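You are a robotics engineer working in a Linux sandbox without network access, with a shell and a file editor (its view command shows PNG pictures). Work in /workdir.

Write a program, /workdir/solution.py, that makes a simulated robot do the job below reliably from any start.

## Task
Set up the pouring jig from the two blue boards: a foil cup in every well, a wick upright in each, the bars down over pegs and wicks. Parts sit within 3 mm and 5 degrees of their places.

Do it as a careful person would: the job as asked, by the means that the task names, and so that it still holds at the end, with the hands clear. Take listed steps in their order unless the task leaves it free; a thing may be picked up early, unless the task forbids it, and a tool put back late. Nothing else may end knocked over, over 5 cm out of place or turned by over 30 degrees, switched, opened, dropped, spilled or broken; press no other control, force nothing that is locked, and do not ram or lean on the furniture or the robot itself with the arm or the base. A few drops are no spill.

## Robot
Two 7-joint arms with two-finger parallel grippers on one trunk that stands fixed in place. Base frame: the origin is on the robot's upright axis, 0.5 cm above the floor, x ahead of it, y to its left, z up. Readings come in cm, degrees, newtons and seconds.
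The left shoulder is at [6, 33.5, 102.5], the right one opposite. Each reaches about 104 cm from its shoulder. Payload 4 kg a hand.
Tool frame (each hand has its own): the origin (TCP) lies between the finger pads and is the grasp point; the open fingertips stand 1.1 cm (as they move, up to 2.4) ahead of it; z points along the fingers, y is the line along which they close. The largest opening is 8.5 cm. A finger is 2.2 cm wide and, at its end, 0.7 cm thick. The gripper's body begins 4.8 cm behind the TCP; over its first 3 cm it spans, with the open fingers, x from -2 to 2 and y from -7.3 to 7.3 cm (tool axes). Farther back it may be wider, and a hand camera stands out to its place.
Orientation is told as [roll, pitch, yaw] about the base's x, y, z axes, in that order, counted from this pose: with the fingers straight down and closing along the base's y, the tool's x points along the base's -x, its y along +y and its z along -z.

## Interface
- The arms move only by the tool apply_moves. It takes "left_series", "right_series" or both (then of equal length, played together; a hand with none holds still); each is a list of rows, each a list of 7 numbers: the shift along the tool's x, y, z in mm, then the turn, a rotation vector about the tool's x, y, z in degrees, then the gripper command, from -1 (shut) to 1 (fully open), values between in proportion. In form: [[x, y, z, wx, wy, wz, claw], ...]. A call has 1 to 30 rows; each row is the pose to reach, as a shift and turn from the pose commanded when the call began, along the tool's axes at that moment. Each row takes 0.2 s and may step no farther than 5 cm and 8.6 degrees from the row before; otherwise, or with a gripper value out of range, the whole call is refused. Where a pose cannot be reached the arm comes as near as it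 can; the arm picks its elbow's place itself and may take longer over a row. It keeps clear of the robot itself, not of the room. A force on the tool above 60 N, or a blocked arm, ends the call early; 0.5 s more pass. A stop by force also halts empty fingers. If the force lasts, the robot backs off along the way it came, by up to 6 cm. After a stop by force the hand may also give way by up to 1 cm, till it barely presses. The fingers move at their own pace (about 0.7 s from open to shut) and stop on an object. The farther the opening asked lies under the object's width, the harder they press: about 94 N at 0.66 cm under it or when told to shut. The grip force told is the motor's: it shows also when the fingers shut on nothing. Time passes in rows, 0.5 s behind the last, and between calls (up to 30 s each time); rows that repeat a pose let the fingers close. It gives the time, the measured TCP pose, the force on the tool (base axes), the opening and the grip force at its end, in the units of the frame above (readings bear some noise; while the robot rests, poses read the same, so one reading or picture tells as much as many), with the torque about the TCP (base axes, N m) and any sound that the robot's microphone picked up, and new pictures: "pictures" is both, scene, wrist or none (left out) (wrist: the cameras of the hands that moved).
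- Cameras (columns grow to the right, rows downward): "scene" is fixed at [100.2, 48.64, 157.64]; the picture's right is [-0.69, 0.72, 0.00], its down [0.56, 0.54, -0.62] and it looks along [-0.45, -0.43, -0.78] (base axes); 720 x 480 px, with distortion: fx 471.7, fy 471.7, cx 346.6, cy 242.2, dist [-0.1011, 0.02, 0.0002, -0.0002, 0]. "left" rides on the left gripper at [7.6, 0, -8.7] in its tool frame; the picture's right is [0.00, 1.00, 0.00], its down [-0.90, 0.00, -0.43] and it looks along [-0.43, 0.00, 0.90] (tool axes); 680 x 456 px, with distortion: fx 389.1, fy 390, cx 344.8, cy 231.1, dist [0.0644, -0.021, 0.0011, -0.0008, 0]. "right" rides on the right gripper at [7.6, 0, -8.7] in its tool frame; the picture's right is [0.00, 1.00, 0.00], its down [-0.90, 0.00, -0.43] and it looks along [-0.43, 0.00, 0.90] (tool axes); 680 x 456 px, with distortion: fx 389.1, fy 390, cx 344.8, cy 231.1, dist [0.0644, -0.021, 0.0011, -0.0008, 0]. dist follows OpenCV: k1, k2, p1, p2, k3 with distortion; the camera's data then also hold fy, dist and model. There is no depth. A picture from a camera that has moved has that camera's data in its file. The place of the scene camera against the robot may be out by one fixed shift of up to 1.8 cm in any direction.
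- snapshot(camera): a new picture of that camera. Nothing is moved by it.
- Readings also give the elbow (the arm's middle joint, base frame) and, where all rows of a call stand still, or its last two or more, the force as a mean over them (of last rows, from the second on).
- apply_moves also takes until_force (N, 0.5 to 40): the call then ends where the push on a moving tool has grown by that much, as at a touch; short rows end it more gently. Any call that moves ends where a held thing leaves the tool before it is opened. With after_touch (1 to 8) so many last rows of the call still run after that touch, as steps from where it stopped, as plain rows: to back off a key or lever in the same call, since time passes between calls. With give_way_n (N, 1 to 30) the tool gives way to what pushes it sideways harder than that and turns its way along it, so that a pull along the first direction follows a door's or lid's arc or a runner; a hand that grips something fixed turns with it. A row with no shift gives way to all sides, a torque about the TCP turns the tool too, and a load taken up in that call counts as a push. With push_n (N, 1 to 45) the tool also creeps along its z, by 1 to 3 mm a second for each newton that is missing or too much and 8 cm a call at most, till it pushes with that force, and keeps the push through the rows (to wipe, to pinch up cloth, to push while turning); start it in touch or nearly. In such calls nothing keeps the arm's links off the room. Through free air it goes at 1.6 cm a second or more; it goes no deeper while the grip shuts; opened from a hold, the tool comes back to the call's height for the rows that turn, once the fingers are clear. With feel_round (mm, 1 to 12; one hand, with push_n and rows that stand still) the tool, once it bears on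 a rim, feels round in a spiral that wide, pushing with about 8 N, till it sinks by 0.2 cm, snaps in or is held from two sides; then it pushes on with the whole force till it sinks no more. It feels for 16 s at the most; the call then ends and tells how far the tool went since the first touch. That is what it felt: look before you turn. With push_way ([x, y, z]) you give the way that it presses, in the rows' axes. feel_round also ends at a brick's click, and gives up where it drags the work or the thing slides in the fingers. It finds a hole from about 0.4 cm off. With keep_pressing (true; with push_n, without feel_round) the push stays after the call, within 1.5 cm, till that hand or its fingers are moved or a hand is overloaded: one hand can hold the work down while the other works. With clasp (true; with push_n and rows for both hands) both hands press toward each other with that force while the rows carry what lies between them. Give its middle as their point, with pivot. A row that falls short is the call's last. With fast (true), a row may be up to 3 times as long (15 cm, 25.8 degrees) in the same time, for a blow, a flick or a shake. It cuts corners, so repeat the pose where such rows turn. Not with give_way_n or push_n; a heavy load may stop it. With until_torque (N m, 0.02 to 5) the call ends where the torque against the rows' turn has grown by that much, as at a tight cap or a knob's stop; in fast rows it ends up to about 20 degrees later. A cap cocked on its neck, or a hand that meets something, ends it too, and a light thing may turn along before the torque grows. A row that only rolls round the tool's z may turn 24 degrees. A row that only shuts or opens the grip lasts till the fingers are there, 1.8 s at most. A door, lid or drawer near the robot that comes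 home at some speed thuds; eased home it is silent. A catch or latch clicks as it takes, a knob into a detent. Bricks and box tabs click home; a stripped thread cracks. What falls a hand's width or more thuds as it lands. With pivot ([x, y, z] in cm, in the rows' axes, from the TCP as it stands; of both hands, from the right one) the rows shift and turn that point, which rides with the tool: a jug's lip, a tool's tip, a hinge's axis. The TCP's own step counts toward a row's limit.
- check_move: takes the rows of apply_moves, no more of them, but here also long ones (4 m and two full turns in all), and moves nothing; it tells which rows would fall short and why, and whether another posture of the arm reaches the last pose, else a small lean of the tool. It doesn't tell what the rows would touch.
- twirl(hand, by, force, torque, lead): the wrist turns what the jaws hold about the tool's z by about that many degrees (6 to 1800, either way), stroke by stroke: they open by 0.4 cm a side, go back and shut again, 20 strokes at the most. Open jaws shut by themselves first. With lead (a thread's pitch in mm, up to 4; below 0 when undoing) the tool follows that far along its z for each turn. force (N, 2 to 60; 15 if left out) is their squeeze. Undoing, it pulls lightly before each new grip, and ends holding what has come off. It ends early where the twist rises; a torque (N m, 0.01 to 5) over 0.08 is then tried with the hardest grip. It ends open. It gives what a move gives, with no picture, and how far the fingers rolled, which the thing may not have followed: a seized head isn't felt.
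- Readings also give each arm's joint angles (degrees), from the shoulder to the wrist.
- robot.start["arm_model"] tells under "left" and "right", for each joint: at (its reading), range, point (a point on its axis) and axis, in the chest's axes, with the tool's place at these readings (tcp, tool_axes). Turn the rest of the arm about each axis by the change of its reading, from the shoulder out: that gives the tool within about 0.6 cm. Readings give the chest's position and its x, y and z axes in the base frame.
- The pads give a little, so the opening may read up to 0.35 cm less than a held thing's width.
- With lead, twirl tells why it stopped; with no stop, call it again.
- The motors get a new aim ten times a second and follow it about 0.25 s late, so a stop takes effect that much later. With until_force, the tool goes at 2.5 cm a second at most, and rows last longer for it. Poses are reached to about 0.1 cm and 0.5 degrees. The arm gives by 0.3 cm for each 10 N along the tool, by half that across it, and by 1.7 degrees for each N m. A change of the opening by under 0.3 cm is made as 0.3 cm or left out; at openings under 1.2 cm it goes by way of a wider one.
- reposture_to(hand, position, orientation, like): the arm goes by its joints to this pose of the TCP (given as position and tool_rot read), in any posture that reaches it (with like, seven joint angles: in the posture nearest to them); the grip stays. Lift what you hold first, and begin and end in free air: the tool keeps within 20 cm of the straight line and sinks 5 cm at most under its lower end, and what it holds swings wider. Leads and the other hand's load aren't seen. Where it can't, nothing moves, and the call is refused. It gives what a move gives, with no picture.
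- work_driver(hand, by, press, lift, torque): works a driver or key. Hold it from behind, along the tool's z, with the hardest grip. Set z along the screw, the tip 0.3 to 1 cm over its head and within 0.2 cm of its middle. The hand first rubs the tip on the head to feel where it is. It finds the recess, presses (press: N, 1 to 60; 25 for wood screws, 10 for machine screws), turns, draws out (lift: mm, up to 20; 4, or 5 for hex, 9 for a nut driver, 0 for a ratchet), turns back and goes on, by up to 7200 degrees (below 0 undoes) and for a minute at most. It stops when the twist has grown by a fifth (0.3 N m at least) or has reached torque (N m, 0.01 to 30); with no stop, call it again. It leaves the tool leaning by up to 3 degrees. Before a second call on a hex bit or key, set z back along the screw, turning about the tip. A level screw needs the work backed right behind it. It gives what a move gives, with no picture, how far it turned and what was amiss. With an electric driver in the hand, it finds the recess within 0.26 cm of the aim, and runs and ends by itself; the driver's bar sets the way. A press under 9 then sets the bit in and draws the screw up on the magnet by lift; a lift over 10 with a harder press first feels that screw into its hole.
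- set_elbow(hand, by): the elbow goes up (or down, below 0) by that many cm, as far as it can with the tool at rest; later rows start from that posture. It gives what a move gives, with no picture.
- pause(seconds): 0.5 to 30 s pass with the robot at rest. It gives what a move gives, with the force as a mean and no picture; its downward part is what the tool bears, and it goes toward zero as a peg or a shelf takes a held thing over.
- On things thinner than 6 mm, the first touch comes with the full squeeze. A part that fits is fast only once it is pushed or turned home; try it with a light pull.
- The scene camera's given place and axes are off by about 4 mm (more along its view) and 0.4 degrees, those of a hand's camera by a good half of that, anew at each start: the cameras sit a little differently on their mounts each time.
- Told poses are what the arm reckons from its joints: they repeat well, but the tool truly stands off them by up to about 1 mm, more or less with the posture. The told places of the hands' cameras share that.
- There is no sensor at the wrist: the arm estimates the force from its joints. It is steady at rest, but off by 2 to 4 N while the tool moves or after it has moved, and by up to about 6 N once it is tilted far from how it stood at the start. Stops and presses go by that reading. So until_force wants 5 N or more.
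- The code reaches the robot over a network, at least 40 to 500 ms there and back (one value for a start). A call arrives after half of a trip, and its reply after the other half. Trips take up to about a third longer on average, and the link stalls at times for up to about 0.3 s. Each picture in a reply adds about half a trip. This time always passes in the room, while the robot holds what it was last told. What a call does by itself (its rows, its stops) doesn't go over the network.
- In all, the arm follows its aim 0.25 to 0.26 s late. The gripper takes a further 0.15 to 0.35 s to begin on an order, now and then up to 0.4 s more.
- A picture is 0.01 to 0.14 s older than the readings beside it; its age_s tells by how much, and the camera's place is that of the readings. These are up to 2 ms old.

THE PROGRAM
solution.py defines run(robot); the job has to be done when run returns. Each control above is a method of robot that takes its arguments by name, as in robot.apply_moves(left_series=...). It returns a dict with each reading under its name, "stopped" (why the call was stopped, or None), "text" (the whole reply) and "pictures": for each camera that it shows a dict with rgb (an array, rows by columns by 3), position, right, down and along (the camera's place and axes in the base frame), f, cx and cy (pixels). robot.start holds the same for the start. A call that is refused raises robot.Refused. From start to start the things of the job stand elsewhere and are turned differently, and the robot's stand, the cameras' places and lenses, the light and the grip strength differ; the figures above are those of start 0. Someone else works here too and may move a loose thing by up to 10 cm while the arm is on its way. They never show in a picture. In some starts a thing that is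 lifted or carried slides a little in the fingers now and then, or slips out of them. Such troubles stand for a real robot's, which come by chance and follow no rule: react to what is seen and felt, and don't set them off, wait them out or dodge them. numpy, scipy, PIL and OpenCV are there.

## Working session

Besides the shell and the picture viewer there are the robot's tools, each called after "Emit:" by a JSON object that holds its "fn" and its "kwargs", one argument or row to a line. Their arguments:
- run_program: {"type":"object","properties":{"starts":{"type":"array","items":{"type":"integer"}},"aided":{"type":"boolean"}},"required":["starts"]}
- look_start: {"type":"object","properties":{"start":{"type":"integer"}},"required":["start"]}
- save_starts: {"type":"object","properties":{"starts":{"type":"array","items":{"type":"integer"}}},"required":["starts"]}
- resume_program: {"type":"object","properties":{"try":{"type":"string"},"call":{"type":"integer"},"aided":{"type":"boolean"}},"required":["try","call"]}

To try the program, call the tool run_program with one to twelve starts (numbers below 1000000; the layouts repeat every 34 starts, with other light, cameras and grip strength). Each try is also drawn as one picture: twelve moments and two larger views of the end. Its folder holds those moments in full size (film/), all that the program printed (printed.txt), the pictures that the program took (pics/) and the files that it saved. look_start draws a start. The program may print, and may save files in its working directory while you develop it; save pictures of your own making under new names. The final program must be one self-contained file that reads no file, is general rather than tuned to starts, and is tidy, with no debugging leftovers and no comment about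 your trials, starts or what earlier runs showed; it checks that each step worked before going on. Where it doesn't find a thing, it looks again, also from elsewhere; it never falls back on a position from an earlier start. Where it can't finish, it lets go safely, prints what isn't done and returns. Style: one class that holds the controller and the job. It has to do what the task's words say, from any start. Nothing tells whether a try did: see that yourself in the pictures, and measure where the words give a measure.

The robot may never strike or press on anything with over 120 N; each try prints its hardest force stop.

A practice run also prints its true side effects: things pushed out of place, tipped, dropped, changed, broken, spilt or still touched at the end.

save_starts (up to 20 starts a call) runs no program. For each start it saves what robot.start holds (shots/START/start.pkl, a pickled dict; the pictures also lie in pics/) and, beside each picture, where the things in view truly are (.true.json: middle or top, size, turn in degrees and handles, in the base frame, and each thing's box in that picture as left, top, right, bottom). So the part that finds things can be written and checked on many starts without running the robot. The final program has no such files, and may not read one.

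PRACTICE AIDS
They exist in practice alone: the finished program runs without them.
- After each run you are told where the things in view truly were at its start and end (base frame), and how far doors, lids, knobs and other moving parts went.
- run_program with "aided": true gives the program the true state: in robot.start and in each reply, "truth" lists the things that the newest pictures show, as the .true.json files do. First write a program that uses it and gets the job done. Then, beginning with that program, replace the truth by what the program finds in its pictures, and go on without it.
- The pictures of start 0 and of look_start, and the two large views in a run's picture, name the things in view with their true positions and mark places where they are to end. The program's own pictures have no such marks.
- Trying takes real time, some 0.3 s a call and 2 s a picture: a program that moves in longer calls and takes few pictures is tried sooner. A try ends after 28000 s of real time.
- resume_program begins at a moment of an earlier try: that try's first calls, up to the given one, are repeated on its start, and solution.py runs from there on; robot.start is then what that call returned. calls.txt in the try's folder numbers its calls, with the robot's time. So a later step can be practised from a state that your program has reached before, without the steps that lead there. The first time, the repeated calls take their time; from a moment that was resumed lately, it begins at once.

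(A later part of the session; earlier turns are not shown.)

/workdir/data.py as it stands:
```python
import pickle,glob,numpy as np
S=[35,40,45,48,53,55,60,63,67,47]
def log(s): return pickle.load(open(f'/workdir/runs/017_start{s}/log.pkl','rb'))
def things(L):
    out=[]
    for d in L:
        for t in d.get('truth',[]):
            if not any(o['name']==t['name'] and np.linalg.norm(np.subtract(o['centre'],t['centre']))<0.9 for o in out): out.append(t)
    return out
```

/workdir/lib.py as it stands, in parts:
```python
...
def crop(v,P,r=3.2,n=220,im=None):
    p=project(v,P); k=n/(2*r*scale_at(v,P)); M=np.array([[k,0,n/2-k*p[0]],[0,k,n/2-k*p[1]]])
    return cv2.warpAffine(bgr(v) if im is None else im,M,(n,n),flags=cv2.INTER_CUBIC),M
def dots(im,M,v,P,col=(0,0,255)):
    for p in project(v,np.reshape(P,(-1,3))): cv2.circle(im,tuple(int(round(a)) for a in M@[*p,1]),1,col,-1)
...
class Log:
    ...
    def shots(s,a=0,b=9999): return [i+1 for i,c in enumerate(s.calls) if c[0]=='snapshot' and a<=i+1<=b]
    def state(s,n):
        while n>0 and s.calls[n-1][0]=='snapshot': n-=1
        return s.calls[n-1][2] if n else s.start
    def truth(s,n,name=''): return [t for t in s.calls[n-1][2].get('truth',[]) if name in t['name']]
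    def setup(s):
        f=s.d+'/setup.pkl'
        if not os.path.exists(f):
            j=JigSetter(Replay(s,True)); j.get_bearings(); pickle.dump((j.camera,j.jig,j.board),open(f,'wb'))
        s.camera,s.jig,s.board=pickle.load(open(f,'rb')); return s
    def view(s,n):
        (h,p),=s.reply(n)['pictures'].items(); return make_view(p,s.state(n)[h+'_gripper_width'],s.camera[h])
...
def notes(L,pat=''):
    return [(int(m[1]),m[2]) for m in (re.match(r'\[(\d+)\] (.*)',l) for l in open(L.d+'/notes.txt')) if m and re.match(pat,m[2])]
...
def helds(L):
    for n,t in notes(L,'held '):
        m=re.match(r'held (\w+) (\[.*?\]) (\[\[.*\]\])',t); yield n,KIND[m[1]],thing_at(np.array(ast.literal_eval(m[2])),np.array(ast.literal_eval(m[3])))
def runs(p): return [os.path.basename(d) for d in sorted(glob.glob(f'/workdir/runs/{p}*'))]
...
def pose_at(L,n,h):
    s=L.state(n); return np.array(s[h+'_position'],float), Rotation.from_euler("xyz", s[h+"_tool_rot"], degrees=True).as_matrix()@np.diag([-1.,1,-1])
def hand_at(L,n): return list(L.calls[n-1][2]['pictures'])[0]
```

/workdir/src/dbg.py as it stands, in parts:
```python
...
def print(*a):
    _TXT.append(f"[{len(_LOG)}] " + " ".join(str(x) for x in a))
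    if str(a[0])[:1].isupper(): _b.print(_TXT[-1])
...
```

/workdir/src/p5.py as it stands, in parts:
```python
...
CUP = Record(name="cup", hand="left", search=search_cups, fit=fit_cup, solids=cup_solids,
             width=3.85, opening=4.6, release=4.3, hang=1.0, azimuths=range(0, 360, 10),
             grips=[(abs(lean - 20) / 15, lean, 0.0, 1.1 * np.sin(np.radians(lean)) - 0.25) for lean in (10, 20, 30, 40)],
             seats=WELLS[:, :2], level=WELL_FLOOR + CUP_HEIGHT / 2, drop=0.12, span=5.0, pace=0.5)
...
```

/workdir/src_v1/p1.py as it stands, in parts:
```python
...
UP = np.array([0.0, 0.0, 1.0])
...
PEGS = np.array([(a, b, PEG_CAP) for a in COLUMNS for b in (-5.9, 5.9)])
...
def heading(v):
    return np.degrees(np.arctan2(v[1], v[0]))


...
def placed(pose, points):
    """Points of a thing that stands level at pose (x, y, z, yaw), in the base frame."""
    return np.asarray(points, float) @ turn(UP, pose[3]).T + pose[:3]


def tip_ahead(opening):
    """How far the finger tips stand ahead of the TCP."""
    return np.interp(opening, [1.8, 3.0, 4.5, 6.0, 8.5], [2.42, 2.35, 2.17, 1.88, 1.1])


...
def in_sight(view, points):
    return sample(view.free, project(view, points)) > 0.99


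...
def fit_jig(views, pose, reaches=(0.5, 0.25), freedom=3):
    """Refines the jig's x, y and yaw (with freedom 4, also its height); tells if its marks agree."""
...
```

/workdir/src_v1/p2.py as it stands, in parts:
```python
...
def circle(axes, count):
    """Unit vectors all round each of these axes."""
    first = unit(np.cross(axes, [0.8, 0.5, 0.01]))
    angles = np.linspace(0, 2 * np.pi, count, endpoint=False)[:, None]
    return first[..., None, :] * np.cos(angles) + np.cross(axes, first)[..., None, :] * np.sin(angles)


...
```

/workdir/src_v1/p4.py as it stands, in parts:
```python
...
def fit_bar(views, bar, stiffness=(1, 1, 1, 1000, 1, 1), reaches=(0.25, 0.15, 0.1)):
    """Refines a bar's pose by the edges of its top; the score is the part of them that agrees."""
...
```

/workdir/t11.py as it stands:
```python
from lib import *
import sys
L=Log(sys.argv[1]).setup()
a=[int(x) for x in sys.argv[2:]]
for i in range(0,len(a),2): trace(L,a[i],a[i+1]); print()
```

View /workdir/v.png

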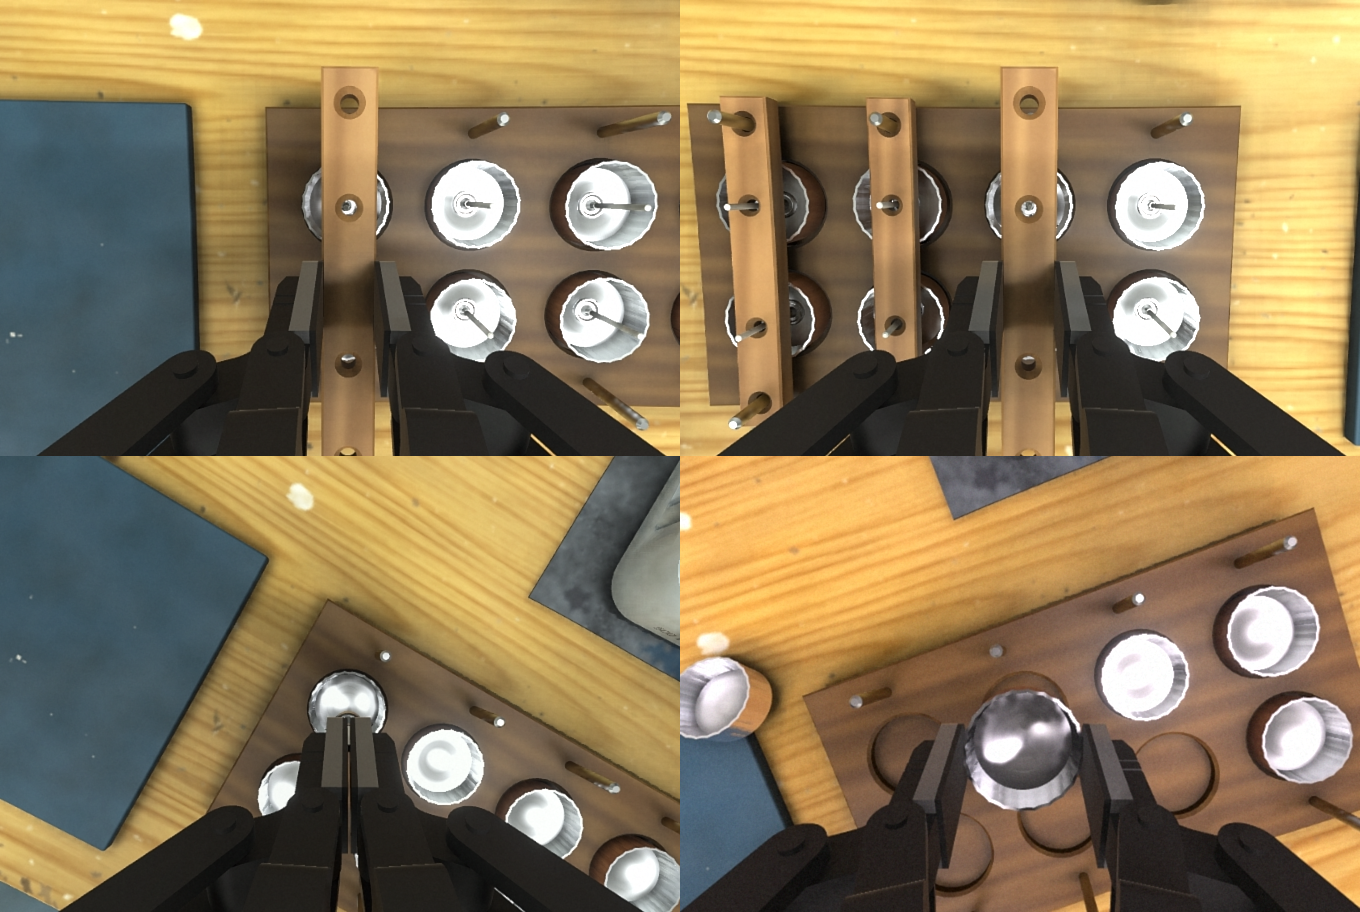

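```bash
cd /workdir && cat > t14.py <<'E'
from lib import *
L=Log('019_start94').setup(); n=695
p=[p for m,k,p in helds(L) if m==n][0]; v=L.view(n); q=fit_bar([v],p)
R=[];R2=[]
for x in (5.9,2.6,-2.6):
    s=np.sign(q.axes[0,0]); c=q.middle+s*x*q.axes[:,0]; im,M=crop(v,c,1.0,300); R.append(im.copy())
    for z,r,col in ((.45,.475,(0,0,255)),(0,.28,(0,255,0)),(-.45,.28,(255,0,0))): dots(im,M,v,c+z*UP+r*circle(UP,24),col)
    R2.append(im)
jig,_=fit_jig([v],L.jig['right']); P=placed(jig,PEGS)
P=sorted(P,key=lambda g:-np.linalg.norm((g-v.eye)[:2])*in_sight(v,g))
R.append(crop(v,P[0]-.6*UP,1.3,300)[0]); R2.append(crop(v,P[2]-.6*UP,1.3,300)[0])
cv2.imwrite('v.png',np.vstack([np.hstack(R),np.hstack(R2)]))
E
python3 t14.py
```

```text
(no output)
```

View /workdir/v.png

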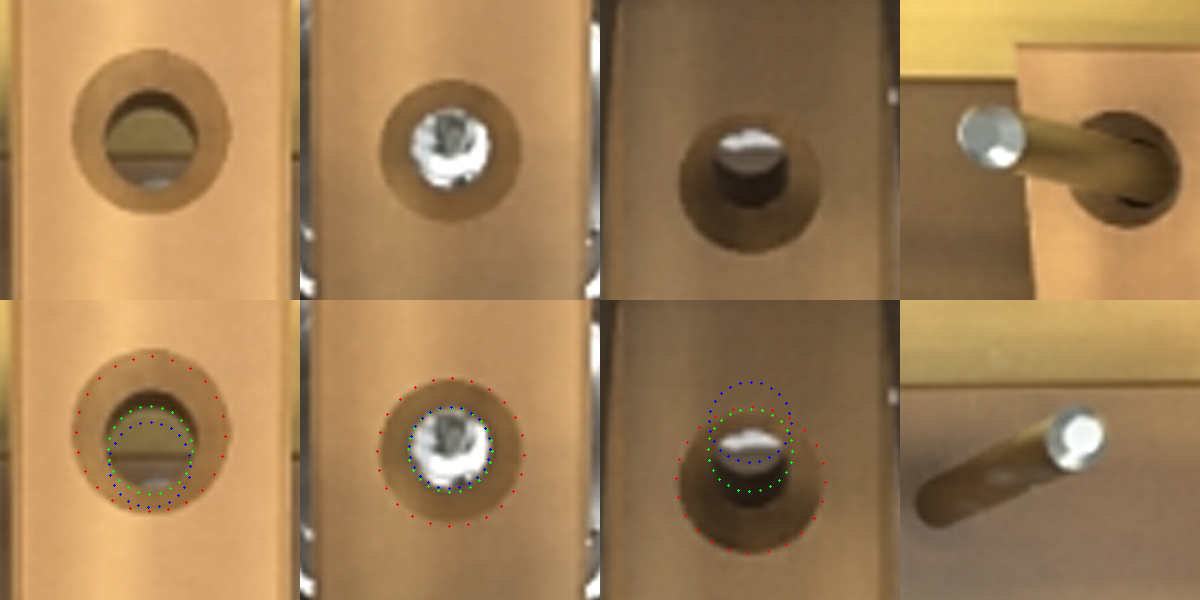

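```bash
cd /workdir && cat > t15.py <<'E'
from lib import *
import sys
NAME={'cup':'foil cup','wick':'straight wick','bar':'wick bar'}
for d in runs(sys.argv[1]):
    L=Log(d); o=[]
    for n,t in notes(L,'approach'):
        m=re.match(r'approach (\w+) \[(.*?)\]',t); p=np.array(m[2].split(),float)
        T=L.truth(n,NAME[m[1]]); q=min(T,key=lambda t:np.linalg.norm(t['centre']-p),default=None)
        if q and 0.14<np.abs(q['centre']-p).max() and (np.linalg.norm(q['centre']-p)<2.5 or m[1]=='cup'): print(d[9:],n,t[9:],'err',q['centre']-p,q['tilt'])
E
python3 t15.py 019;  python3 t11.py 019_start82 408 414 566 573 | grep -v "held\|survey";  python3 t11.py 019_start72 392 398 | grep -v "held\|survey"
```

```text
101 144 cup [67.49 22.52 77.2 ] 1.0 [-0.25  0.49  0.01] 0.05 19 err [5.81 3.88 0.  ] 0
101 351 wick [ 74.78 -17.62  75.68] 0.76 [ 0.02  0.72 -0.12] 0.96 10 err [0.02 0.32 0.32] 98
101 479 wick [ 74.73 -17.22  75.73] 0.8 [ 0.05  0.12 -0.02] 0.94 3 err [ 0.07 -0.08  0.27] 98
101 550 wick [ 74.74 -17.11  75.59] 0.76 [ 0.09 -0.76  0.16] 0.88 1 err [ 0.06 -0.19  0.41] 98
101 672 wick [66.37  5.75 79.27] 0.79 [0.14 0.01 0.  ] 0.69 10 err [ 0.03  0.15 -0.27] 0
101 691 wick [71.51  5.63 79.27] 0.78 [0.17 0.01 0.  ] 0.72 10 err [ 0.09  0.07 -0.27] 0
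69 322 wick [72.58  4.87 77.42] 0.89 [0.05 0.02 0.02] 0.88 14 err [ 0.12 -0.17 -0.12] 59
69 404 wick [60.14 -9.96 78.43] 0.81 [-0. -0.  0.] 0.9 20 err [ 0.16 -0.04 -0.03] 0
69 455 wick [74.54 -3.81 78.43] 0.92 [ 0.02 -0.08  0.  ] 0.92 10 err [ 0.16 -0.09 -0.03] 0
72 458 wick [ 75.53 -25.95  76.38] 0.76 [ 0.12 -0.01 -0.02] 0.74 27 err [ 0.17 -0.05 -0.08] 98
82 170 cup [65.23  4.04 78.62] 0.85 [-0.13 -0.33  0.37] 0.8 3 err [-0.23 -0.44  0.48] 12
82 211 cup [65.23  4.19 78.59] 0.87 [-0.14 -0.36  0.28] 0.8 7 err [-0.23 -0.49  0.51] 11
82 408 wick [ 59.13 -13.5   77.05] 0.9 [-0.04 -0.02  0.  ] 0.68 26 err [-0.03  0.   -0.15] 98
82 665 wick [ 63.06 -44.8   77.08] 0.77 [-0.05  0.03  0.  ] 0.85 57 err [-0.06  0.   -0.18] 98
87 489 wick [ 78.06 -36.02  76.49] 0.87 [ 0.22 -0.05 -0.03] 0.86 12 err [ 0.14 -0.08 -0.09] 98
94 173 cup [75.13 33.8  77.25] 1.0 [0.06 0.04 0.04] 0.78 20 err [ 0.17 -0.1   0.05] 0
94 252 cup [63.85 44.73 77.1 ] 1.0 [ 0.   -0.   -0.05] 0.8 21 err [ 0.15 -0.03  0.  ] 21
94 273 cup [72.55 44.93 77.12] 1.0 [0.06 0.02 0.02] 0.8 20 err [ 0.15 -0.03  0.08] 25
94 515 wick [62.86 -9.52 76.39] 0.73 [-0.   -0.03  0.  ] 0.95 36 err [ 0.04 -0.18 -0.29] 98
408 pic
     approach wick [ 59.13 -13.5   77.05] 0.9 [-0.04 -0.02  0.  ] 0.68 26
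409 r 1 1.3 [ 59.18 -12.65  85.75] [  0. -26. -93.] F [-2.  0. -1.] w 1.32 0.0 
410 r 18 1.3 [ 59.19 -12.68  79.32] [  0. -26. -93.] F [-3.  1.  0.] w 1.32 0.1 
411 r 9 1.3 [ 59.2  -12.67  79.27] [  0. -26. -93.] F [-3.  0.  1.] w 1.32 0.1 stopped in row 7 (right hand): the force on the tool changed
412 r 2 1.3 [ 59.21 -12.67  79.38] [  0. -26. -93.] F [-4.  1. -0.] w 1.32 0.1 
413 r 1 0.0 [ 59.22 -12.6   79.53] [  0. -26. -93.] F [-4.  2.  2.] w 0.0 18.5 
414 r 9 0.0 [ 59.11 -12.66  88.28] [  0. -26. -93.] F [-2. -0. -1.] w 0.0 18.6 
     Looking again: the wick is not in the fingers.

566 pic
     approach wick [ 47.97 -24.84  76.99] 0.9 [0.03 0.01 0.  ] 0.88 11
567 r 1 1.3 [ 48.16 -24.84  85.65] [  0. -11. 177.] F [-1.  1. -1.] w 1.28 0.0 
568 r 18 1.3 [ 48.17 -24.88  79.4 ] [  0. -11. 177.] F [-3. -1. -0.] w 1.32 0.1 
569 r 9 1.3 [ 48.19 -24.89  79.18] [  0. -11. 177.] F [-4. -1.  0.] w 1.28 0.1 stopped in row 8 (right hand): the force on the tool changed
570 r 2 1.3 [ 48.22 -24.87  79.3 ] [  0. -11. 177.] F [-4. -0. -2.] w 1.32 0.1 
571 r 1 0.0 [ 48.22 -24.87  79.3 ] [  0. -11. 177.] F [-4. -0. -2.] w 0.24 19.2 
573 r 3 0.0 [ 48.12 -24.87  88.17] [  0. -11. 177.] F [-1.  2. -1.] w 0.0 19.6 
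     Looking again: the wick is not in the fingers.

392 pic
     righting 8.4 [(12, -14), (11, 133)]
393 r 6 8.5 [ 75.53 -26.14  84.85] [ -0.  12. 172.] F [ 0.  1. -0.] w 8.53 0.1 
394 pic
     approach wick [ 75.67 -26.15  76.37] 0.8 [ 0.08  0.01 -0.01] 0.87 12
395 r 1 1.3 [ 75.52 -26.16  84.84] [ -0.  12. 172.] F [ 0.  1. -0.] w 1.33 0.0 
396 r 18 1.3 [ 75.62 -26.15  78.78] [ -0.  12. 172.] F [1. 1. 2.] w 1.33 0.0 
397 r 1 0.0 [ 75.66 -26.16  78.88] [ -0.  12. 172.] F [1. 0. 3.] w 0.0 32.0 
398 r 9 0.0 [ 75.58 -26.11  87.42] [ -0.  12. 172.] F [1. 2. 2.] w 0.0 32.3 
     Looking again: the wick is not in the fingers.
```

```bash
cd /workdir && grep -h "stop " runs/019_*/notes.txt | sed 's/\[[0-9]*\] //; s/row [0-9]*/row N/' | sort | uniq -c | cut -c1-260; grep -n "righting\|Looking\|approach wick \[ 74" runs/019_start101/notes.txt | cut -c1-120 | head -24; cat > t16.py <<'E'
from lib import *
import sys
L=Log(sys.argv[1]).setup(); P=np.array(sys.argv[2].split(','),float); r=float(sys.argv[3])
N=[n for a in sys.argv[4:] for n in (L.shots(*map(int,a.split('-'))) if '-' in a else [int(a)])]
I=[]
for n in N:
    im=crop(L.view(n),P,r,300)[0]; cv2.putText(im,str(n),(3,14),0,.5,(0,0,255),1); I.append(im)
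while len(I)%min(4,len(I)): I.append(I[0]*0)
cv2.imwrite('v.png',np.vstack([np.hstack(I[i:i+4]) for i in range(0,len(I),4)]))
E
python3 t16.py 019_start101 74.8,-17.3,76 5 346-351 474-479 545-548
```

```text
      1 stop stopped in row N (left hand): the force on the tool changed by as much as was asked; the commanded pose now lies on the row's line, as far along as the tool got
     15 stop stopped in row N (right hand): the force on the tool changed by as much as was asked; the commanded pose now lies on the row's line, as far along as the tool got
      1 stop stopped in row N (right hand): the held thing left the tool; the commanded pose is now the measured one
35:[144] Looking again: a cup has been moved.
111:[295] righting 6.3 [(26, 73), (53, 67)]
112:[299] righting 6.1 [(26, 73), (52, 67)]
121:[345] righting 7.7 [(13, -101), (12, -5)]
122:[349] righting 8.9 [(10, -101), (12, -5)]
123:[351] approach wick [ 74.78 -17.62  75.68] 0.76 [ 0.02  0.72 -0.12] 0.96 10
124:[351] Looking again: a wick has been moved.
153:[427] righting 7.8 [(3, 78), (75, -52)]
154:[431] righting inf []
155:[431] Looking again: no grasp reaches a wick.
178:[473] righting 8.1 [(4, 78), (75, -52)]
179:[477] righting 10.6 [(3, -101), (4, -4)]
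180:[479] approach wick [ 74.73 -17.22  75.73] 0.8 [ 0.05  0.12 -0.02] 0.94 3
181:[482] Looking again: something is in the way beside a wick.
207:[544] righting 8.8 [(4, 78), (75, -52)]
208:[548] righting 13.1 [(1, 78), (4, 131)]
209:[550] approach wick [ 74.74 -17.11  75.59] 0.76 [ 0.09 -0.76  0.16] 0.88 1
210:[550] Looking again: a wick has been moved.
278:[666] righting inf []
279:[666] righting inf []
280:[666] righting inf []
284:[685] righting inf []
285:[685] righting inf []
286:[685] righting inf []
```

View /workdir/v.png

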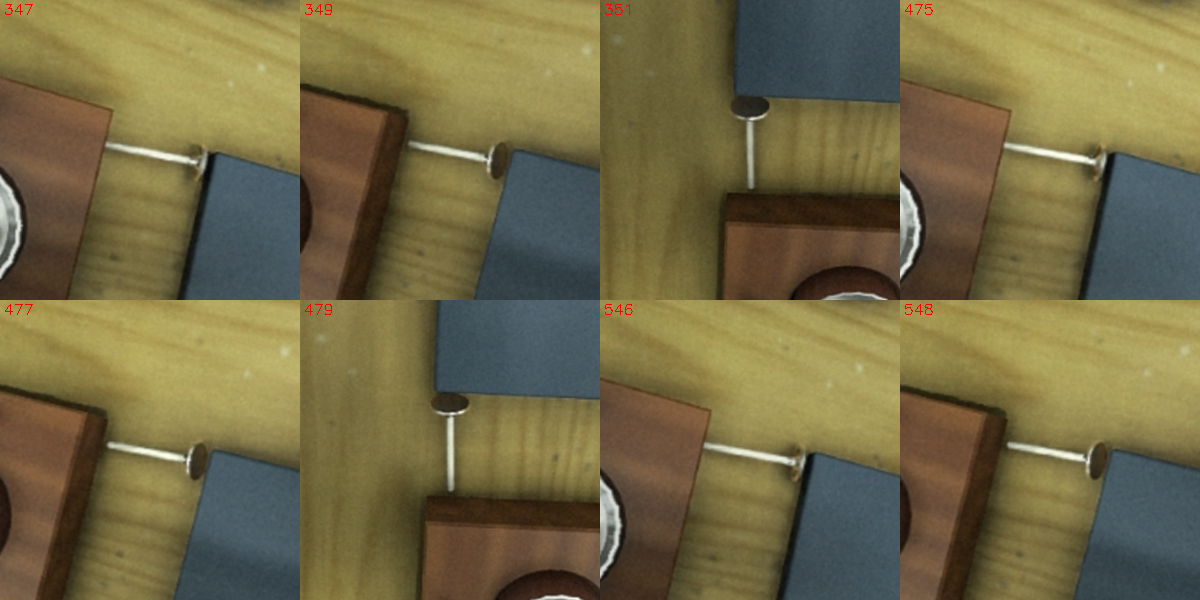

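```bash
cd /workdir && python3 t11.py 019_start94 70 82 | grep -v "survey" | cut -c1-110;  python3 t11.py 019_start89 91 102 | grep -v "survey" | cut -c1-110; for s in 69 94 72; do grep -B1 "not seem" runs/019_start$s/notes.txt | grep sits; done; cat > t17.py <<'E'
from lib import *
import sys
for d in runs(sys.argv[1]):
    L=Log(d); o=[]
    for n,k,p in helds(L):
        if k is CUP:
            h=hand_at(L,n); m=n-1
            while len(L.calls[m-1][1].get(h+'_series',[]))!=1: m-=1
            o.append('%.2f:%.1f>%.1f'%((L.calls[m-1][1][h+'_series'][0][6]+1)*4.25,L.state(m)[h+'_grip_force'],L.state(n)[h+'_grip_force']))
    print(d[9:],*o)
E
python3 t17.py 019
```

```text
70 pic
     approach cup [58.88 32.73 77.33] 1.0 [ 0.01 -0.03 -0.01] 0.8 21
71 l 1 4.6 [58.36 33.39 84.7 ] [  0.  21. 130.] F [ 1. -1.  0.] w 4.64 0.1 
72 l 15 4.6 [58.3  33.37 79.51] [  1.  21. 130.] F [ 0. -0. -0.] w 4.64 0.1 
73 l 1 3.84 [58.3  33.38 79.52] [  0.  21. 130.] F [ 0. -0. -0.] w 3.85 0.3 
74 l 1 4.19 [58.3  33.38 79.52] [  0.  21. 130.] F [ 0. -0. -0.] w 4.25 0.2 
75 l 1 3.79 [58.33 33.4  79.53] [  1.  21. 130.] F [ 0. -0. -1.] w 3.85 0.1 
76 l 1 4.14 [58.34 33.4  79.54] [  1.  21. 130.] F [ 0. -0. -1.] w 4.18 0.1 
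77 l 1 3.74 [58.34 33.4  79.54] [  1.  21. 130.] F [ 0. -0. -1.] w 3.74 0.0 
78 l 1 4.09 [58.34 33.4  79.54] [  1.  21. 130.] F [ 0. -0. -1.] w 4.1 0.1 
79 l 1 3.69 [58.34 33.4  79.54] [  1.  21. 130.] F [ 0. -0. -1.] w 3.71 0.1 
80 l 1 4.04 [58.34 33.4  79.54] [  1.  21. 130.] F [ 0. -0. -0.] w 4.03 0.0 
81 l 1 3.64 [58.34 33.4  79.54] [  1.  21. 130.] F [ 0. -0. -1.] w 3.64 0.0 
     Looking again: the fingers found no cup.
82 l 1 4.04 [58.34 33.4  79.54] [  1.  21. 130.] F [ 0. -0. -0.] w 4.03 0.1 

91 pic
     approach cup [66.67 35.35 77.13] 1.0 [-0.02  0.01 -0.04] 0.78 20
92 l 1 4.6 [66.05 34.96 84.54] [   1.   20. -150.] F [-0.  1.  0.] w 4.65 0.0 
93 l 15 4.6 [66.02 34.99 79.29] [   1.   20. -150.] F [1. 1. 1.] w 4.65 0.0 
94 l 1 3.84 [66.03 35.01 79.39] [   1.   20. -150.] F [1. 1. 2.] w 3.84 0.0 
95 l 1 4.19 [66.03 35.01 79.38] [   1.   20. -150.] F [1. 1. 2.] w 4.23 0.0 
96 l 1 3.79 [66.03 35.01 79.38] [   1.   20. -150.] F [1. 1. 2.] w 3.84 0.2 
97 l 1 4.14 [66.03 35.01 79.38] [   1.   20. -150.] F [1. 1. 2.] w 4.12 0.2 
98 l 1 3.74 [66.03 35.01 79.38] [   1.   20. -150.] F [1. 1. 2.] w 3.73 0.1 
99 l 1 4.09 [66.03 35.01 79.38] [   1.   20. -150.] F [1. 1. 2.] w 4.12 0.0 
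100 l 1 3.69 [66.03 35.01 79.38] [   1.   20. -150.] F [1. 1. 2.] w 3.73 0.0 
101 l 1 4.04 [66.03 35.01 79.38] [   1.   20. -150.] F [1. 1. 2.] w 4.05 0.0 
102 l 1 3.64 [66.03 35.01 79.38] [   1.   20. -150.] F [1. 1. 2.] w 3.63 0.2 
     Looking again: the fingers found no cup.

[81] sits cup 7 1 [ 0.04 -0.1  -0.01] 5.9 0.75
[166] sits cup 6 1 [ 0.14 -0.07  0.14] 5.4 0.72
[205] sits cup 1 1 [ 0.08 -0.06 -1.14] 3.5 0.72
[193] sits cup 2 1 [ 0.08 -0.07  0.08] 6.7 0.77
[234] sits cup 0 1 [ 0.01 -0.09  0.04] 6.1 0.75
101 3.84:0.7>1.0 3.79:0.5>1.1 3.84:0.6>1.4 3.74:0.5>1.3 3.69:0.9>1.2 3.84:0.9>0.9 3.84:0.5>1.2 3.79:0.5>0.7
69 3.84:0.5>0.8 3.79:1.4>1.5 3.69:0.4>0.1 3.79:0.6>0.6 3.74:0.5>1.1 3.84:0.4>0.4 3.84:0.5>0.9 3.79:1.0>1.4
72 3.79:0.6>1.2 3.74:0.7>0.4 3.74:0.8>1.2 3.84:0.7>1.1 3.84:1.1>0.8 3.84:0.4>0.0 3.84:0.5>0.0 3.84:0.5>0.8
78 3.74:0.4>0.5 3.79:2.2>2.7 3.69:1.6>1.1 3.79:2.1>2.2 3.84:0.4>0.4 3.79:0.6>0.9 3.84:0.6>1.5 3.69:2.4>2.0
82 3.79:0.9>0.6 3.84:0.7>1.1 3.84:0.7>1.1 3.69:0.7>1.0 3.84:1.0>0.8 3.79:0.5>0.3 3.74:0.7>0.2 3.84:0.8>1.1 3.74:0.5>0.7 3.74:1.2>0.8 3.69:1.3>0.6
87 3.84:1.3>1.4 3.74:0.5>0.9 3.84:0.7>1.3 3.79:0.9>0.9 3.84:1.1>0.6 3.84:0.6>0.2 3.74:0.9>1.4 3.74:0.6>0.2 3.84:1.3>1.1 3.84:0.9>0.8
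89 3.74:1.1>1.1 3.84:1.6>1.4 3.74:1.3>1.3 3.79:2.2>2.0 3.84:1.0>1.8 3.74:2.0>2.0 3.69:2.0>1.7 3.69:0.4>0.4
94 3.74:0.6>0.8 3.74:1.5>1.3 3.79:2.2>1.4 3.74:2.0>2.3 3.84:0.6>0.2 3.84:0.9>0.8 3.74:1.5>1.7 3.84:0.4>0.9 3.84:0.6>1.0
```

```bash
cd /workdir && cat > t18.py <<'E'
from lib import *
import sys
R=[]
for d in runs('019'):
    L=Log(d)
    for n,t in notes(L,'approach cup'):
        p=np.array(re.match(r'approach (\w+) \[(.*?)\]',t)[2].split(),float); h=hand_at(L,n)
        q=min(L.truth(n,'foil cup'),key=lambda t:np.linalg.norm(t['centre']-p))
        m=n+3
        if L.calls[m-1][0]=='snapshot' or len(L.calls[m-1][1][h+'_series'])!=1: continue
        W=[]
        while L.calls[m-1][0]!='snapshot' and len(L.calls[m-1][1][h+'_series'])==1: W.append((L.calls[m-1][1][h+'_series'][0][6]+1)*4.25); m+=1
        R.append((heading(pose_at(L,n,h)[1][:,1])-q['yaw'],min(W)))
R=np.array(R)
for N in (6,8,10,12,14,16,20,24): print(N,round(abs(((R[:,1]-R[:,1].mean())*np.exp(1j*np.radians(R[:,0])*N)).mean())/R[:,1].std(),2),end='; ')
print()
for N in (8,10): print(sorted((int(a%(360/N)),round(w,2)) for a,w in R.tolist()))
E
python3 t18.py | cut -c1-900; python3 t16.py 019_start94 71.5,16.6,78.5 4 200 205 206-211
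```

```text
6 0.07; 8 0.14; 10 0.11; 12 0.47; 14 0.02; 16 0.06; 20 0.08; 24 0.21; 
[(0, 3.69), (1, 3.69), (1, 3.74), (1, 3.84), (2, 3.74), (2, 3.84), (3, 3.69), (3, 3.84), (4, 3.74), (4, 3.79), (4, 3.84), (5, 3.79), (6, 3.79), (7, 3.84), (7, 3.84), (9, 3.79), (10, 3.74), (11, 3.79), (12, 3.84), (12, 3.84), (13, 3.64), (13, 3.69), (13, 3.84), (13, 3.84), (14, 3.69), (14, 3.74), (14, 3.74), (17, 3.74), (17, 3.84), (17, 3.84), (18, 3.79), (19, 3.84), (21, 3.79), (21, 3.84), (22, 3.79), (23, 3.74), (23, 3.74), (24, 3.84), (24, 3.84), (24, 3.84), (25, 3.79), (26, 3.74), (27, 3.79), (27, 3.84), (27, 3.84), (28, 3.84), (29, 3.74), (29, 3.79), (29, 3.84), (30, 3.84), (31, 3.74), (32, 3.79), (33, 3.64), (33, 3.74), (33, 3.79), (34, 3.74), (35, 3.84), (36, 3.84), (37, 3.84), (37, 3.84), (37, 3.84), (39, 3.69), (40, 3.84), (41, 3.74), (41, 3.84), (42, 3.74), (43, 3.69), (43, 3.74), (43, 3.74), (43, 3.79), (44, 3.69), (44, 3.84)]
[(1, 3.84), (1, 3.84), (2, 3.79), (4, 3.64), (4, 3.84), (5, 3.74), (5, 3.74), (6, 3.74), (6, 3.74), (6, 3.79), (6, 3.79), (6, 3.84), (7, 3.74), (7, 3.74), (7, 3.74), (8, 3.69), (8, 3.84), (9, 3.79), (9, 3.84), (9, 3.84), (10, 3.69), (10, 3.74), (10, 3.84), (10, 3.84), (10, 3.84), (11, 3.79), (11, 3.84), (12, 3.84), (12, 3.84), (13, 3.69), (13, 3.79), (13, 3.79), (14, 3.74), (14, 3.74), (14, 3.74), (14, 3.84), (15, 3.84), (16, 3.79), (17, 3.74), (17, 3.84), (17, 3.84), (18, 3.79), (18, 3.79), (18, 3.84), (20, 3.74), (20, 3.84), (21, 3.69), (21, 3.84), (21, 3.84), (21, 3.84), (22, 3.74), (22, 3.84), (22, 3.84), (22, 3.84), (24, 3.64), (25, 3.69), (25, 3.79), (25, 3.84), (25, 3.84), (26, 3.84), (27, 3.69), (28, 3.74), (28, 3.84), (29, 3.74), (30, 3.69), (30, 3.79), (31, 3.74), (32, 3.69), (32, 3.79), (32, 3.79), (33, 3.84), (35, 3.74)]
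```

View /workdir/v.png

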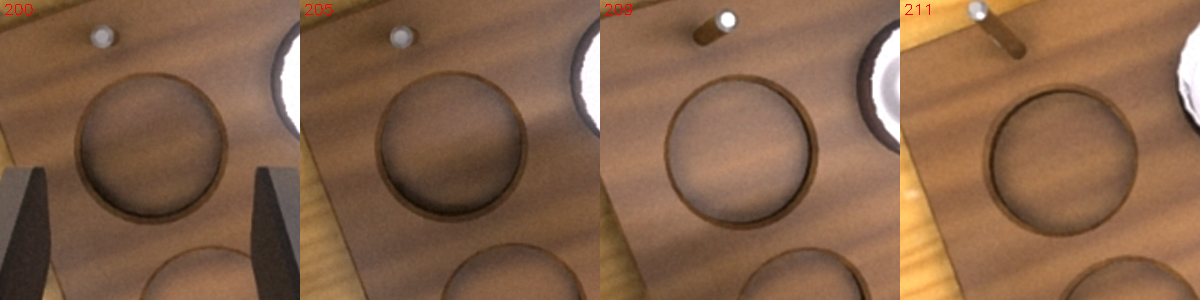

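```bash
cd /workdir && cat > t18.py <<'E'
from lib import *
import sys
R=[]
for d in runs('019'):
    L=Log(d)
    for n,t in notes(L,'approach cup'):
        p=np.array(re.match(r'approach (\w+) \[(.*?)\]',t)[2].split(),float); h=hand_at(L,n)
        q=min(L.truth(n,'foil cup'),key=lambda t:np.linalg.norm(t['centre']-p))
        m=n+3
        if L.calls[m-1][0]=='snapshot' or len(L.calls[m-1][1][h+'_series'])!=1: continue
        W=[];F=[]
        while L.calls[m-1][0]!='snapshot' and len(L.calls[m-1][1][h+'_series'])==1: W.append((L.calls[m-1][1][h+'_series'][0][6]+1)*4.25); F.append(L.state(m)[h+'_grip_force']); m+=1
        P=pose_at(L,n+3,h); tips=P[0]+P[1][:,2]*tip_ahead(3.8)
        R.append((round((heading(P[1][:,1])-q['yaw'])%30),F[::2],d[9:],n,round(tips[2]-q['centre'][2],2),q['tilt']))
        if min(W)<3.65 or (d[9:],n)==('94',194):
            for k in range(n,m+2):
                T=[(t['centre'],t['yaw'],t['tilt'],t['size']) for t in L.truth(k,'foil cup') if np.linalg.norm((t['centre']-p)[:2])<2]
                if T and k in (n,n+3,m-1,m+1): print(d[9:],k,T)
for a in range(0,31,3): print(a,' '.join(''.join(f'{int(10*f)},' for f in r[1])+'|' for r in R if a<=r[0]<a+3))
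E
python3 t18.py | cut -c1-250; python3 t11.py 019_start94 194 200 | cut -c1-100
```

```text
89 91 [([66.7, 35.4, 77.1], -29.0, 0, [3.9, 3.9, 1.6])]
94 70 [([59.0, 32.7, 77.3], 52.0, 0, [3.9, 3.9, 1.6])]
94 194 [([55.5, 22.3, 76.9], -167.0, 14, [3.9, 3.9, 1.6])]
94 197 [([55.5, 22.3, 76.9], -168.0, 14, [3.9, 3.9, 1.6])]
94 199 [([55.4, 22.3, 76.5], -166.0, 0, [3.9, 3.9, 1.6])]
0 9,| 7,| 0,22,|
3 6,| 4,| 6,| 9,| 10,|
6 3,5,| 4,| 4,| 7,| 1,1,5,| 1,9,| 2,22,| 6,| 9,|
9 5,| 0,1,0,24,| 0,1,5,| 4,| 6,|
12 1,1,5,| 1,1,2,9,| 1,1,3,4,| 0,2,5,| 2,0,7,| 2,1,8,| 1,0,4,| 1,0,1,7,| 0,0,12,| 1,1,13,| 1,1,6,|
15 1,0,1,16,| 0,0,6,| 2,0,11,| 2,0,1,20,| 0,0,3,4,| 1,1,15,| 1,0,15,|
18 5,| 0,5,| 0,6,| 1,6,| 10,| 1,5,| 1,1,7,| 0,1,2,13,| 1,1,20,| 3,1,0,1,0,| 0,0,20,|
21 5,| 11,| 2,1,9,|
24 11,| 3,21,| 0,9,| 6,|
27 7,| 5,| 1,14,| 0,10,| 1,6,| 5,| 2,22,| 7,| 8,| 13,| 7,| 13,| 0,2,1,0,2,| 16,|
30 
194 pic
     approach cup [55.37 22.4  76.94] 1.0 [ 0.05 -0.11  0.01] 0.8 15
195 l 1 4.6 [54.97 22.97 84.87] [-11.  11.  77.] F [-1. -1. -0.] w 4.61 0.1 
196 l 16 4.6 [55.05 22.92 79.22] [-11.  11.  77.] F [-1.  0.  1.] w 4.61 0.2 
197 l 1 3.84 [55.04 22.91 79.22] [-11.  11.  77.] F [-1.  0.  1.] w 3.89 0.6 
198 l 7 3.84 [55.01 22.91 85.93] [-11.  11.  77.] F [-2. -1. -2.] w 3.89 0.2 
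199 l 14 3.84 [70.52 16.8  85.68] [  0.  20. 164.] F [-0.  0.  0.] w 3.89 0.2 
200 pic
     held cup [71.26, 16.58, 83.44] [[0.1069, -0.9943, 0.0005], [0.9943, 0.1069, 0.0016], [-0.0016, 
```

```bash
cd /workdir && cat > t19.py <<'E'
from lib import *
import sys
# history of things near a point
L=Log(sys.argv[1]); P=np.array(sys.argv[2].split(','),float); r=float(sys.argv[3]); a,b=int(sys.argv[5]),int(sys.argv[6]); seen=set()
for n in range(a,b+1):
    for t in L.truth(n,sys.argv[4]):
        k=(tuple(t['centre']),t['yaw'],t['tilt'])
        if np.linalg.norm(t['centre'][:2]-P[:2])<r and k not in seen: seen.add(k); print(n,k,end='; ')
print()
E
python3 t19.py 019_start89 66.7,35.4 12 'foil cup' 85 125; python3 t19.py 019_start94 59,32.7 12 'foil cup' 66 105; python3 t19.py 019_start82 68.7,37.6 3 'foil cup' 120 135;
```

```text
85 ((63.2, 42.0, 77.1), 147.0, 0); 85 ((57.2, 32.2, 76.9), -77.0, 22); 85 ((61.3, 26.2, 77.1), -39.0, 0); 85 ((69.2, 44.8, 76.8), 176.0, 18); 85 ((66.7, 35.4, 77.1), -29.0, 0); 85 ((74.2, 30.8, 77.1), 76.0, 0); 93 ((73.2, 37.2, 77.1), -29.0, 0); 
66 ((59.0, 32.7, 77.3), 52.0, 0); 66 ((55.5, 22.3, 76.9), -167.0, 14); 66 ((66.2, 27.2, 77.3), 28.0, 0); 66 ((56.8, 40.2, 77.3), 166.0, 0); 72 ((61.5, 28.3, 77.3), 53.0, 0); 
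120 ((68.7, 37.6, 78.0), -11.0, 25); 126 ((68.7, 37.7, 78.0), -11.0, 24); 127 ((68.7, 38.0, 77.9), -12.0, 20); 128 ((68.9, 37.8, 77.9), -13.0, 22); 130 ((68.9, 37.8, 77.9), -13.0, 23); 131 ((68.9, 38.0, 77.9), -14.0, 20); 132 ((69.0, 37.9, 77.9), -14.0, 21); 133 ((69.0, 37.9, 84.6), -14.0, 21); 
```

```bash
cd /workdir && ls runs | head -30 | tr '\n' ' '; for d in runs/013_start4 runs/014_start4 runs/015_start4; do echo; echo $d; head -c 1500 $d/printed.txt; done
```

```text
002_start1 004_start0 005_start0 006_start0 007_start0 008_start0 009_start0 010_start0 011_start17 011_start24 011_start3 011_start4 012_start3 012_start38 012_start4 013_start38 013_start4 014_start4 015_start4 016_start0 017_start35 017_start40 017_start45 017_start47 017_start48 017_start53 017_start55 017_start60 017_start63 017_start67 
runs/013_start4
flip left t 7.3 pos [45.04, 39.92, 104.9] err [ 0.04 -0.08 -0.1 ] [0.13 0.18 0.1 ] F [0.2, 1.8, 0.4] w 8.5 gf 0.1 J [-23.0, 13.6, -16.5, 91.0, 4.1, 76.1, 15.9]
in 0 1.65 1.60/0.0 | lifted [-0.1  0.   2.7] 0 1.60/0.1
in 0 1.65 1.64/0.1 | lifted [0.  0.  2.9] 0 1.64/0.0
in 0 1.65 1.64/0.1 | lifted [0.  0.2 3.1] 2 1.64/0.1
in 1 1.8 1.83/0.1 | lifted [ 0.   0.  -0.2] 0 1.79/0.0
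in 1 1.8 1.79/0.0 | lifted [0.  0.1 3.1] 1 1.79/0.1
in 1 1.8 1.79/0.1 | lifted [0.  0.  3.1] 1 1.79/0.0
in 2 2.0 1.91/0.0 | lifted [0.  0.  3.2] 1 1.91/0.0
in 2 2.0 2.03/0.1 | lifted [0.  0.  3.2] 1 2.03/0.1
in 2 2.0 2.03/0.2 | lifted [0.  0.  3.1] 2 2.07/0.1
cup 3 3.82 rel yaw -21.4
   1 1.2 3.82/0.1  3.82/0.0  3.82/0.1  3.82/0.1 
   2 0.9 3.82/0.1  3.82/0.1  3.82/0.0  3.82/0.1 
   3 1.1 3.82/0.1  3.82/0.1  3.82/0.1  3.82/0.0 
   1 1.2 3.82/0.0  3.82/0.0  3.82/0.3  3.82/0.0 
   2 0.9 3.82/0.0  3.82/0.0  3.82/0.1  3.82/0.1 
   3 1.1 3.82/0.0  3.82/0.0  3.82/0.1  3.82/0.0 
cup 4 3.78 rel yaw 8.4
   1 1.3 3.82/0.3  3.82/0.4  3.82/0.1  3.82/0.0 
   2 1.0 3.82/0.2  3.82/0.1  3.82/0.1  3.82/0.0 
   3 1.2 3.74/0.4  3.74/0.3  3.74/0.4  3.74/0.7 
   1 1.3 3.78/0.0  3.78/0.7  3.78/0.7  3.78/0.8 
   2 1.4 3.78/0.0  3.78/0.3  3.78/0.2  3.78/0.5 
   3 1.1 3.78/0.5  3.78/0.1  3.78/0.5  3.78/0.4 
cup 5 3.74 rel yaw 38.0
   1 1.3 3.74/0.4  3.74/0.4  3.74/0.8  3.74/1.1 
   2 1.0 3.74/0.3  3.74/0.2  3.74/0.7  3.74/0.2 
   3 1.2 3.78/0.6  3.78/0.6  3.78/0.8  3.78/0.6 
   1 1.3 3.78/0.9  3.78/0.3  3.78/0.1  3.78/0.7 
   2 1.
runs/014_start4
flip left t 6.7 pos [44.96, 39.99, 104.97] err [-0.04 -0.01 -0.03] [-0.3   0.05  0.3 ] F [-0.2, 3.4, -0.4] w 8.5 gf 0.0 J [-23.6, 13.5, -16.6, 91.0, 3.7, 76.2, 16.3]
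0 3.8 86/0.9 82/0.0 82/0.0 82/0.1 86/0.3 78/0.7 78/0.8 82/1.2 82/0.2 82/0.0 82/0.0 86/0.1 78/1.1 82/0.8
1 3.78 82/1.2 82/0.6 82/0.0 82/0.0 82/0.0 82/0.0 82/0.1 74/0.1 74/0.1 74/0.2 74/0.1 74/0.0 74/0.0 74/0.0
2 3.76 78/1.0 78/0.1 78/0.0 82/0.2 78/0.0 82/0.5 74/0.9 74/0.3 78/0.7 78/0.0 78/0.1 82/0.6 78/0.1 82/0.4
3 3.74 74/0.6 74/0.1 78/0.1S 71/0.0 78/0.0 71/0.0 71/0.0 71/0.1 71/0.1 71/0.0 71/0.1 71/0.1 71/0.1 71/0.0
4 3.72 74/1.0 67/2.9 78/0.6 78/0.6 78/0.2 78/1.1 71/1.0 74/0.7 74/0.8 74/0.0 74/0.0 78/0.9 71/0.9 74/0.2
5 3.78 82/0.1 74/0.9 78/0.9 78/0.5 82/0.6 82/0.2 86/0.4 78/0.7 78/0.7 82/0.7 82/0.4 82/0.1 86/0.5 74/0.1
6 3.76 78/1.0 82/0.7 78/0.2 82/0.7 74/0.8 78/0.5 78/0.0 78/0.8 82/0.7 74/1.1 78/1.0 78/0.3 82/1.1 78/0.0
7 3.74 74/0.1 78/1.2 78/0.1S 78/0.1 78/0.1 78/0.0 71/0.1 71/0.0 71/0.0 71/0.1 71/0.1 71/0.1 71/0.1 71/0.0

runs/015_start4
flip left t 7.3 pos [45.04, 39.92, 104.9] err [ 0.04 -0.08 -0.1 ] [0.13 0.18 0.1 ] F [0.2, 1.8, 0.4] w 8.5 gf 0.1 J [-23.0, 13.6, -16.5, 91.0, 4.1, 76.1, 15.9]
0 2:78/0.6>78/0.9 1:78/0.8>78/0.8 1:82/1.2>82/0.1 2:74/0.7>74/0.6 1:78/0.9>78/0.9 1:78/0.5>78/1.2 1:78/0.7>78/0.4 2:71/0.6>71/0.8
1 0:82/0.5>82/0.4 0:86/0.4>86/0.1 1:78/0.8>78/0.4 4:67/0.4>67/0.8 1:78/1.1>78/0.6 1:82/0.7>78/0.7 0:82/0.8>82/0.7 0:86/0.4>82/0.4
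2 0:86/1.0>86/1.1 1:78/0.4>78/0.2 1:78/0.9>78/1.0 0:82/0.7>82/0.7 2:74/0.4>74/0.6 3:67/0.6>67/0.9 1:78/0.5>78/0.5 1:82/0.4>82/0.1
3 2:74/0.7>71/1.0 0:86/0.8>82/0.1 1:78/0.6>78/0.5 1:78/0.6>78/0.6 2:74/0.6>74/0.7 2:74/0.8>74/1.6 3:67/0.5>67/0.7 1:78/1.0>78/0.4
4 0:82/0.8>82/0.8 0:82/0.6>82/0.6 1:78/0.5>78/0.7 1:78/0.9>78/0.3 3:59/2.9>59/2.5 3:71/0.7>71/0.8 0:82/1.0>82/0.5 2:74/0.7>74/0.6
5 0:86/0.4>86/0.8 0:86/0.4>86/0.3 1:78/0.8>78/0.8 2:74/1.3>74/0.9 1:78/0.6>78/0.7 3:71/0.4>71/0.6 2:74/0.5>74/0.8 2:74/1.0>74/0.9
6 4:63/0.1>98/0.0 4:63/0.1>98/0.0 4:63/0.1>98/0.0 4:63/0.1>98/0.1 4:67/0.1>98/0.1 4:67/0.1>98/0.0 4:63/0.1>98/0.0 4:63/0.1>98/0.1
clock: 568.8
left_position: [69.43, 17.54, 79.6]
left_tool_rot: [2.3, 20.1, 175.2]
left_wrist_force: [1.1, 2.8, -1.3]
left_mean force: [1.09, 2.72, -0.53]
left_wrist_torque: [-0.34, 0.05, -0.05]
left_gripper_width: 2.92
left_grip_force: 0.0
left_joint angles: [10.2, 49.2, -6.6, 84.1, 12.5, 27.1, -18.6]
left_elbow: [37.42, 27.91, 130.0]
right_position: [47.79, -25.85, 106.01]
right_tool_rot: [0.0, 0.0, 0.0]
right_wrist_force: [
```

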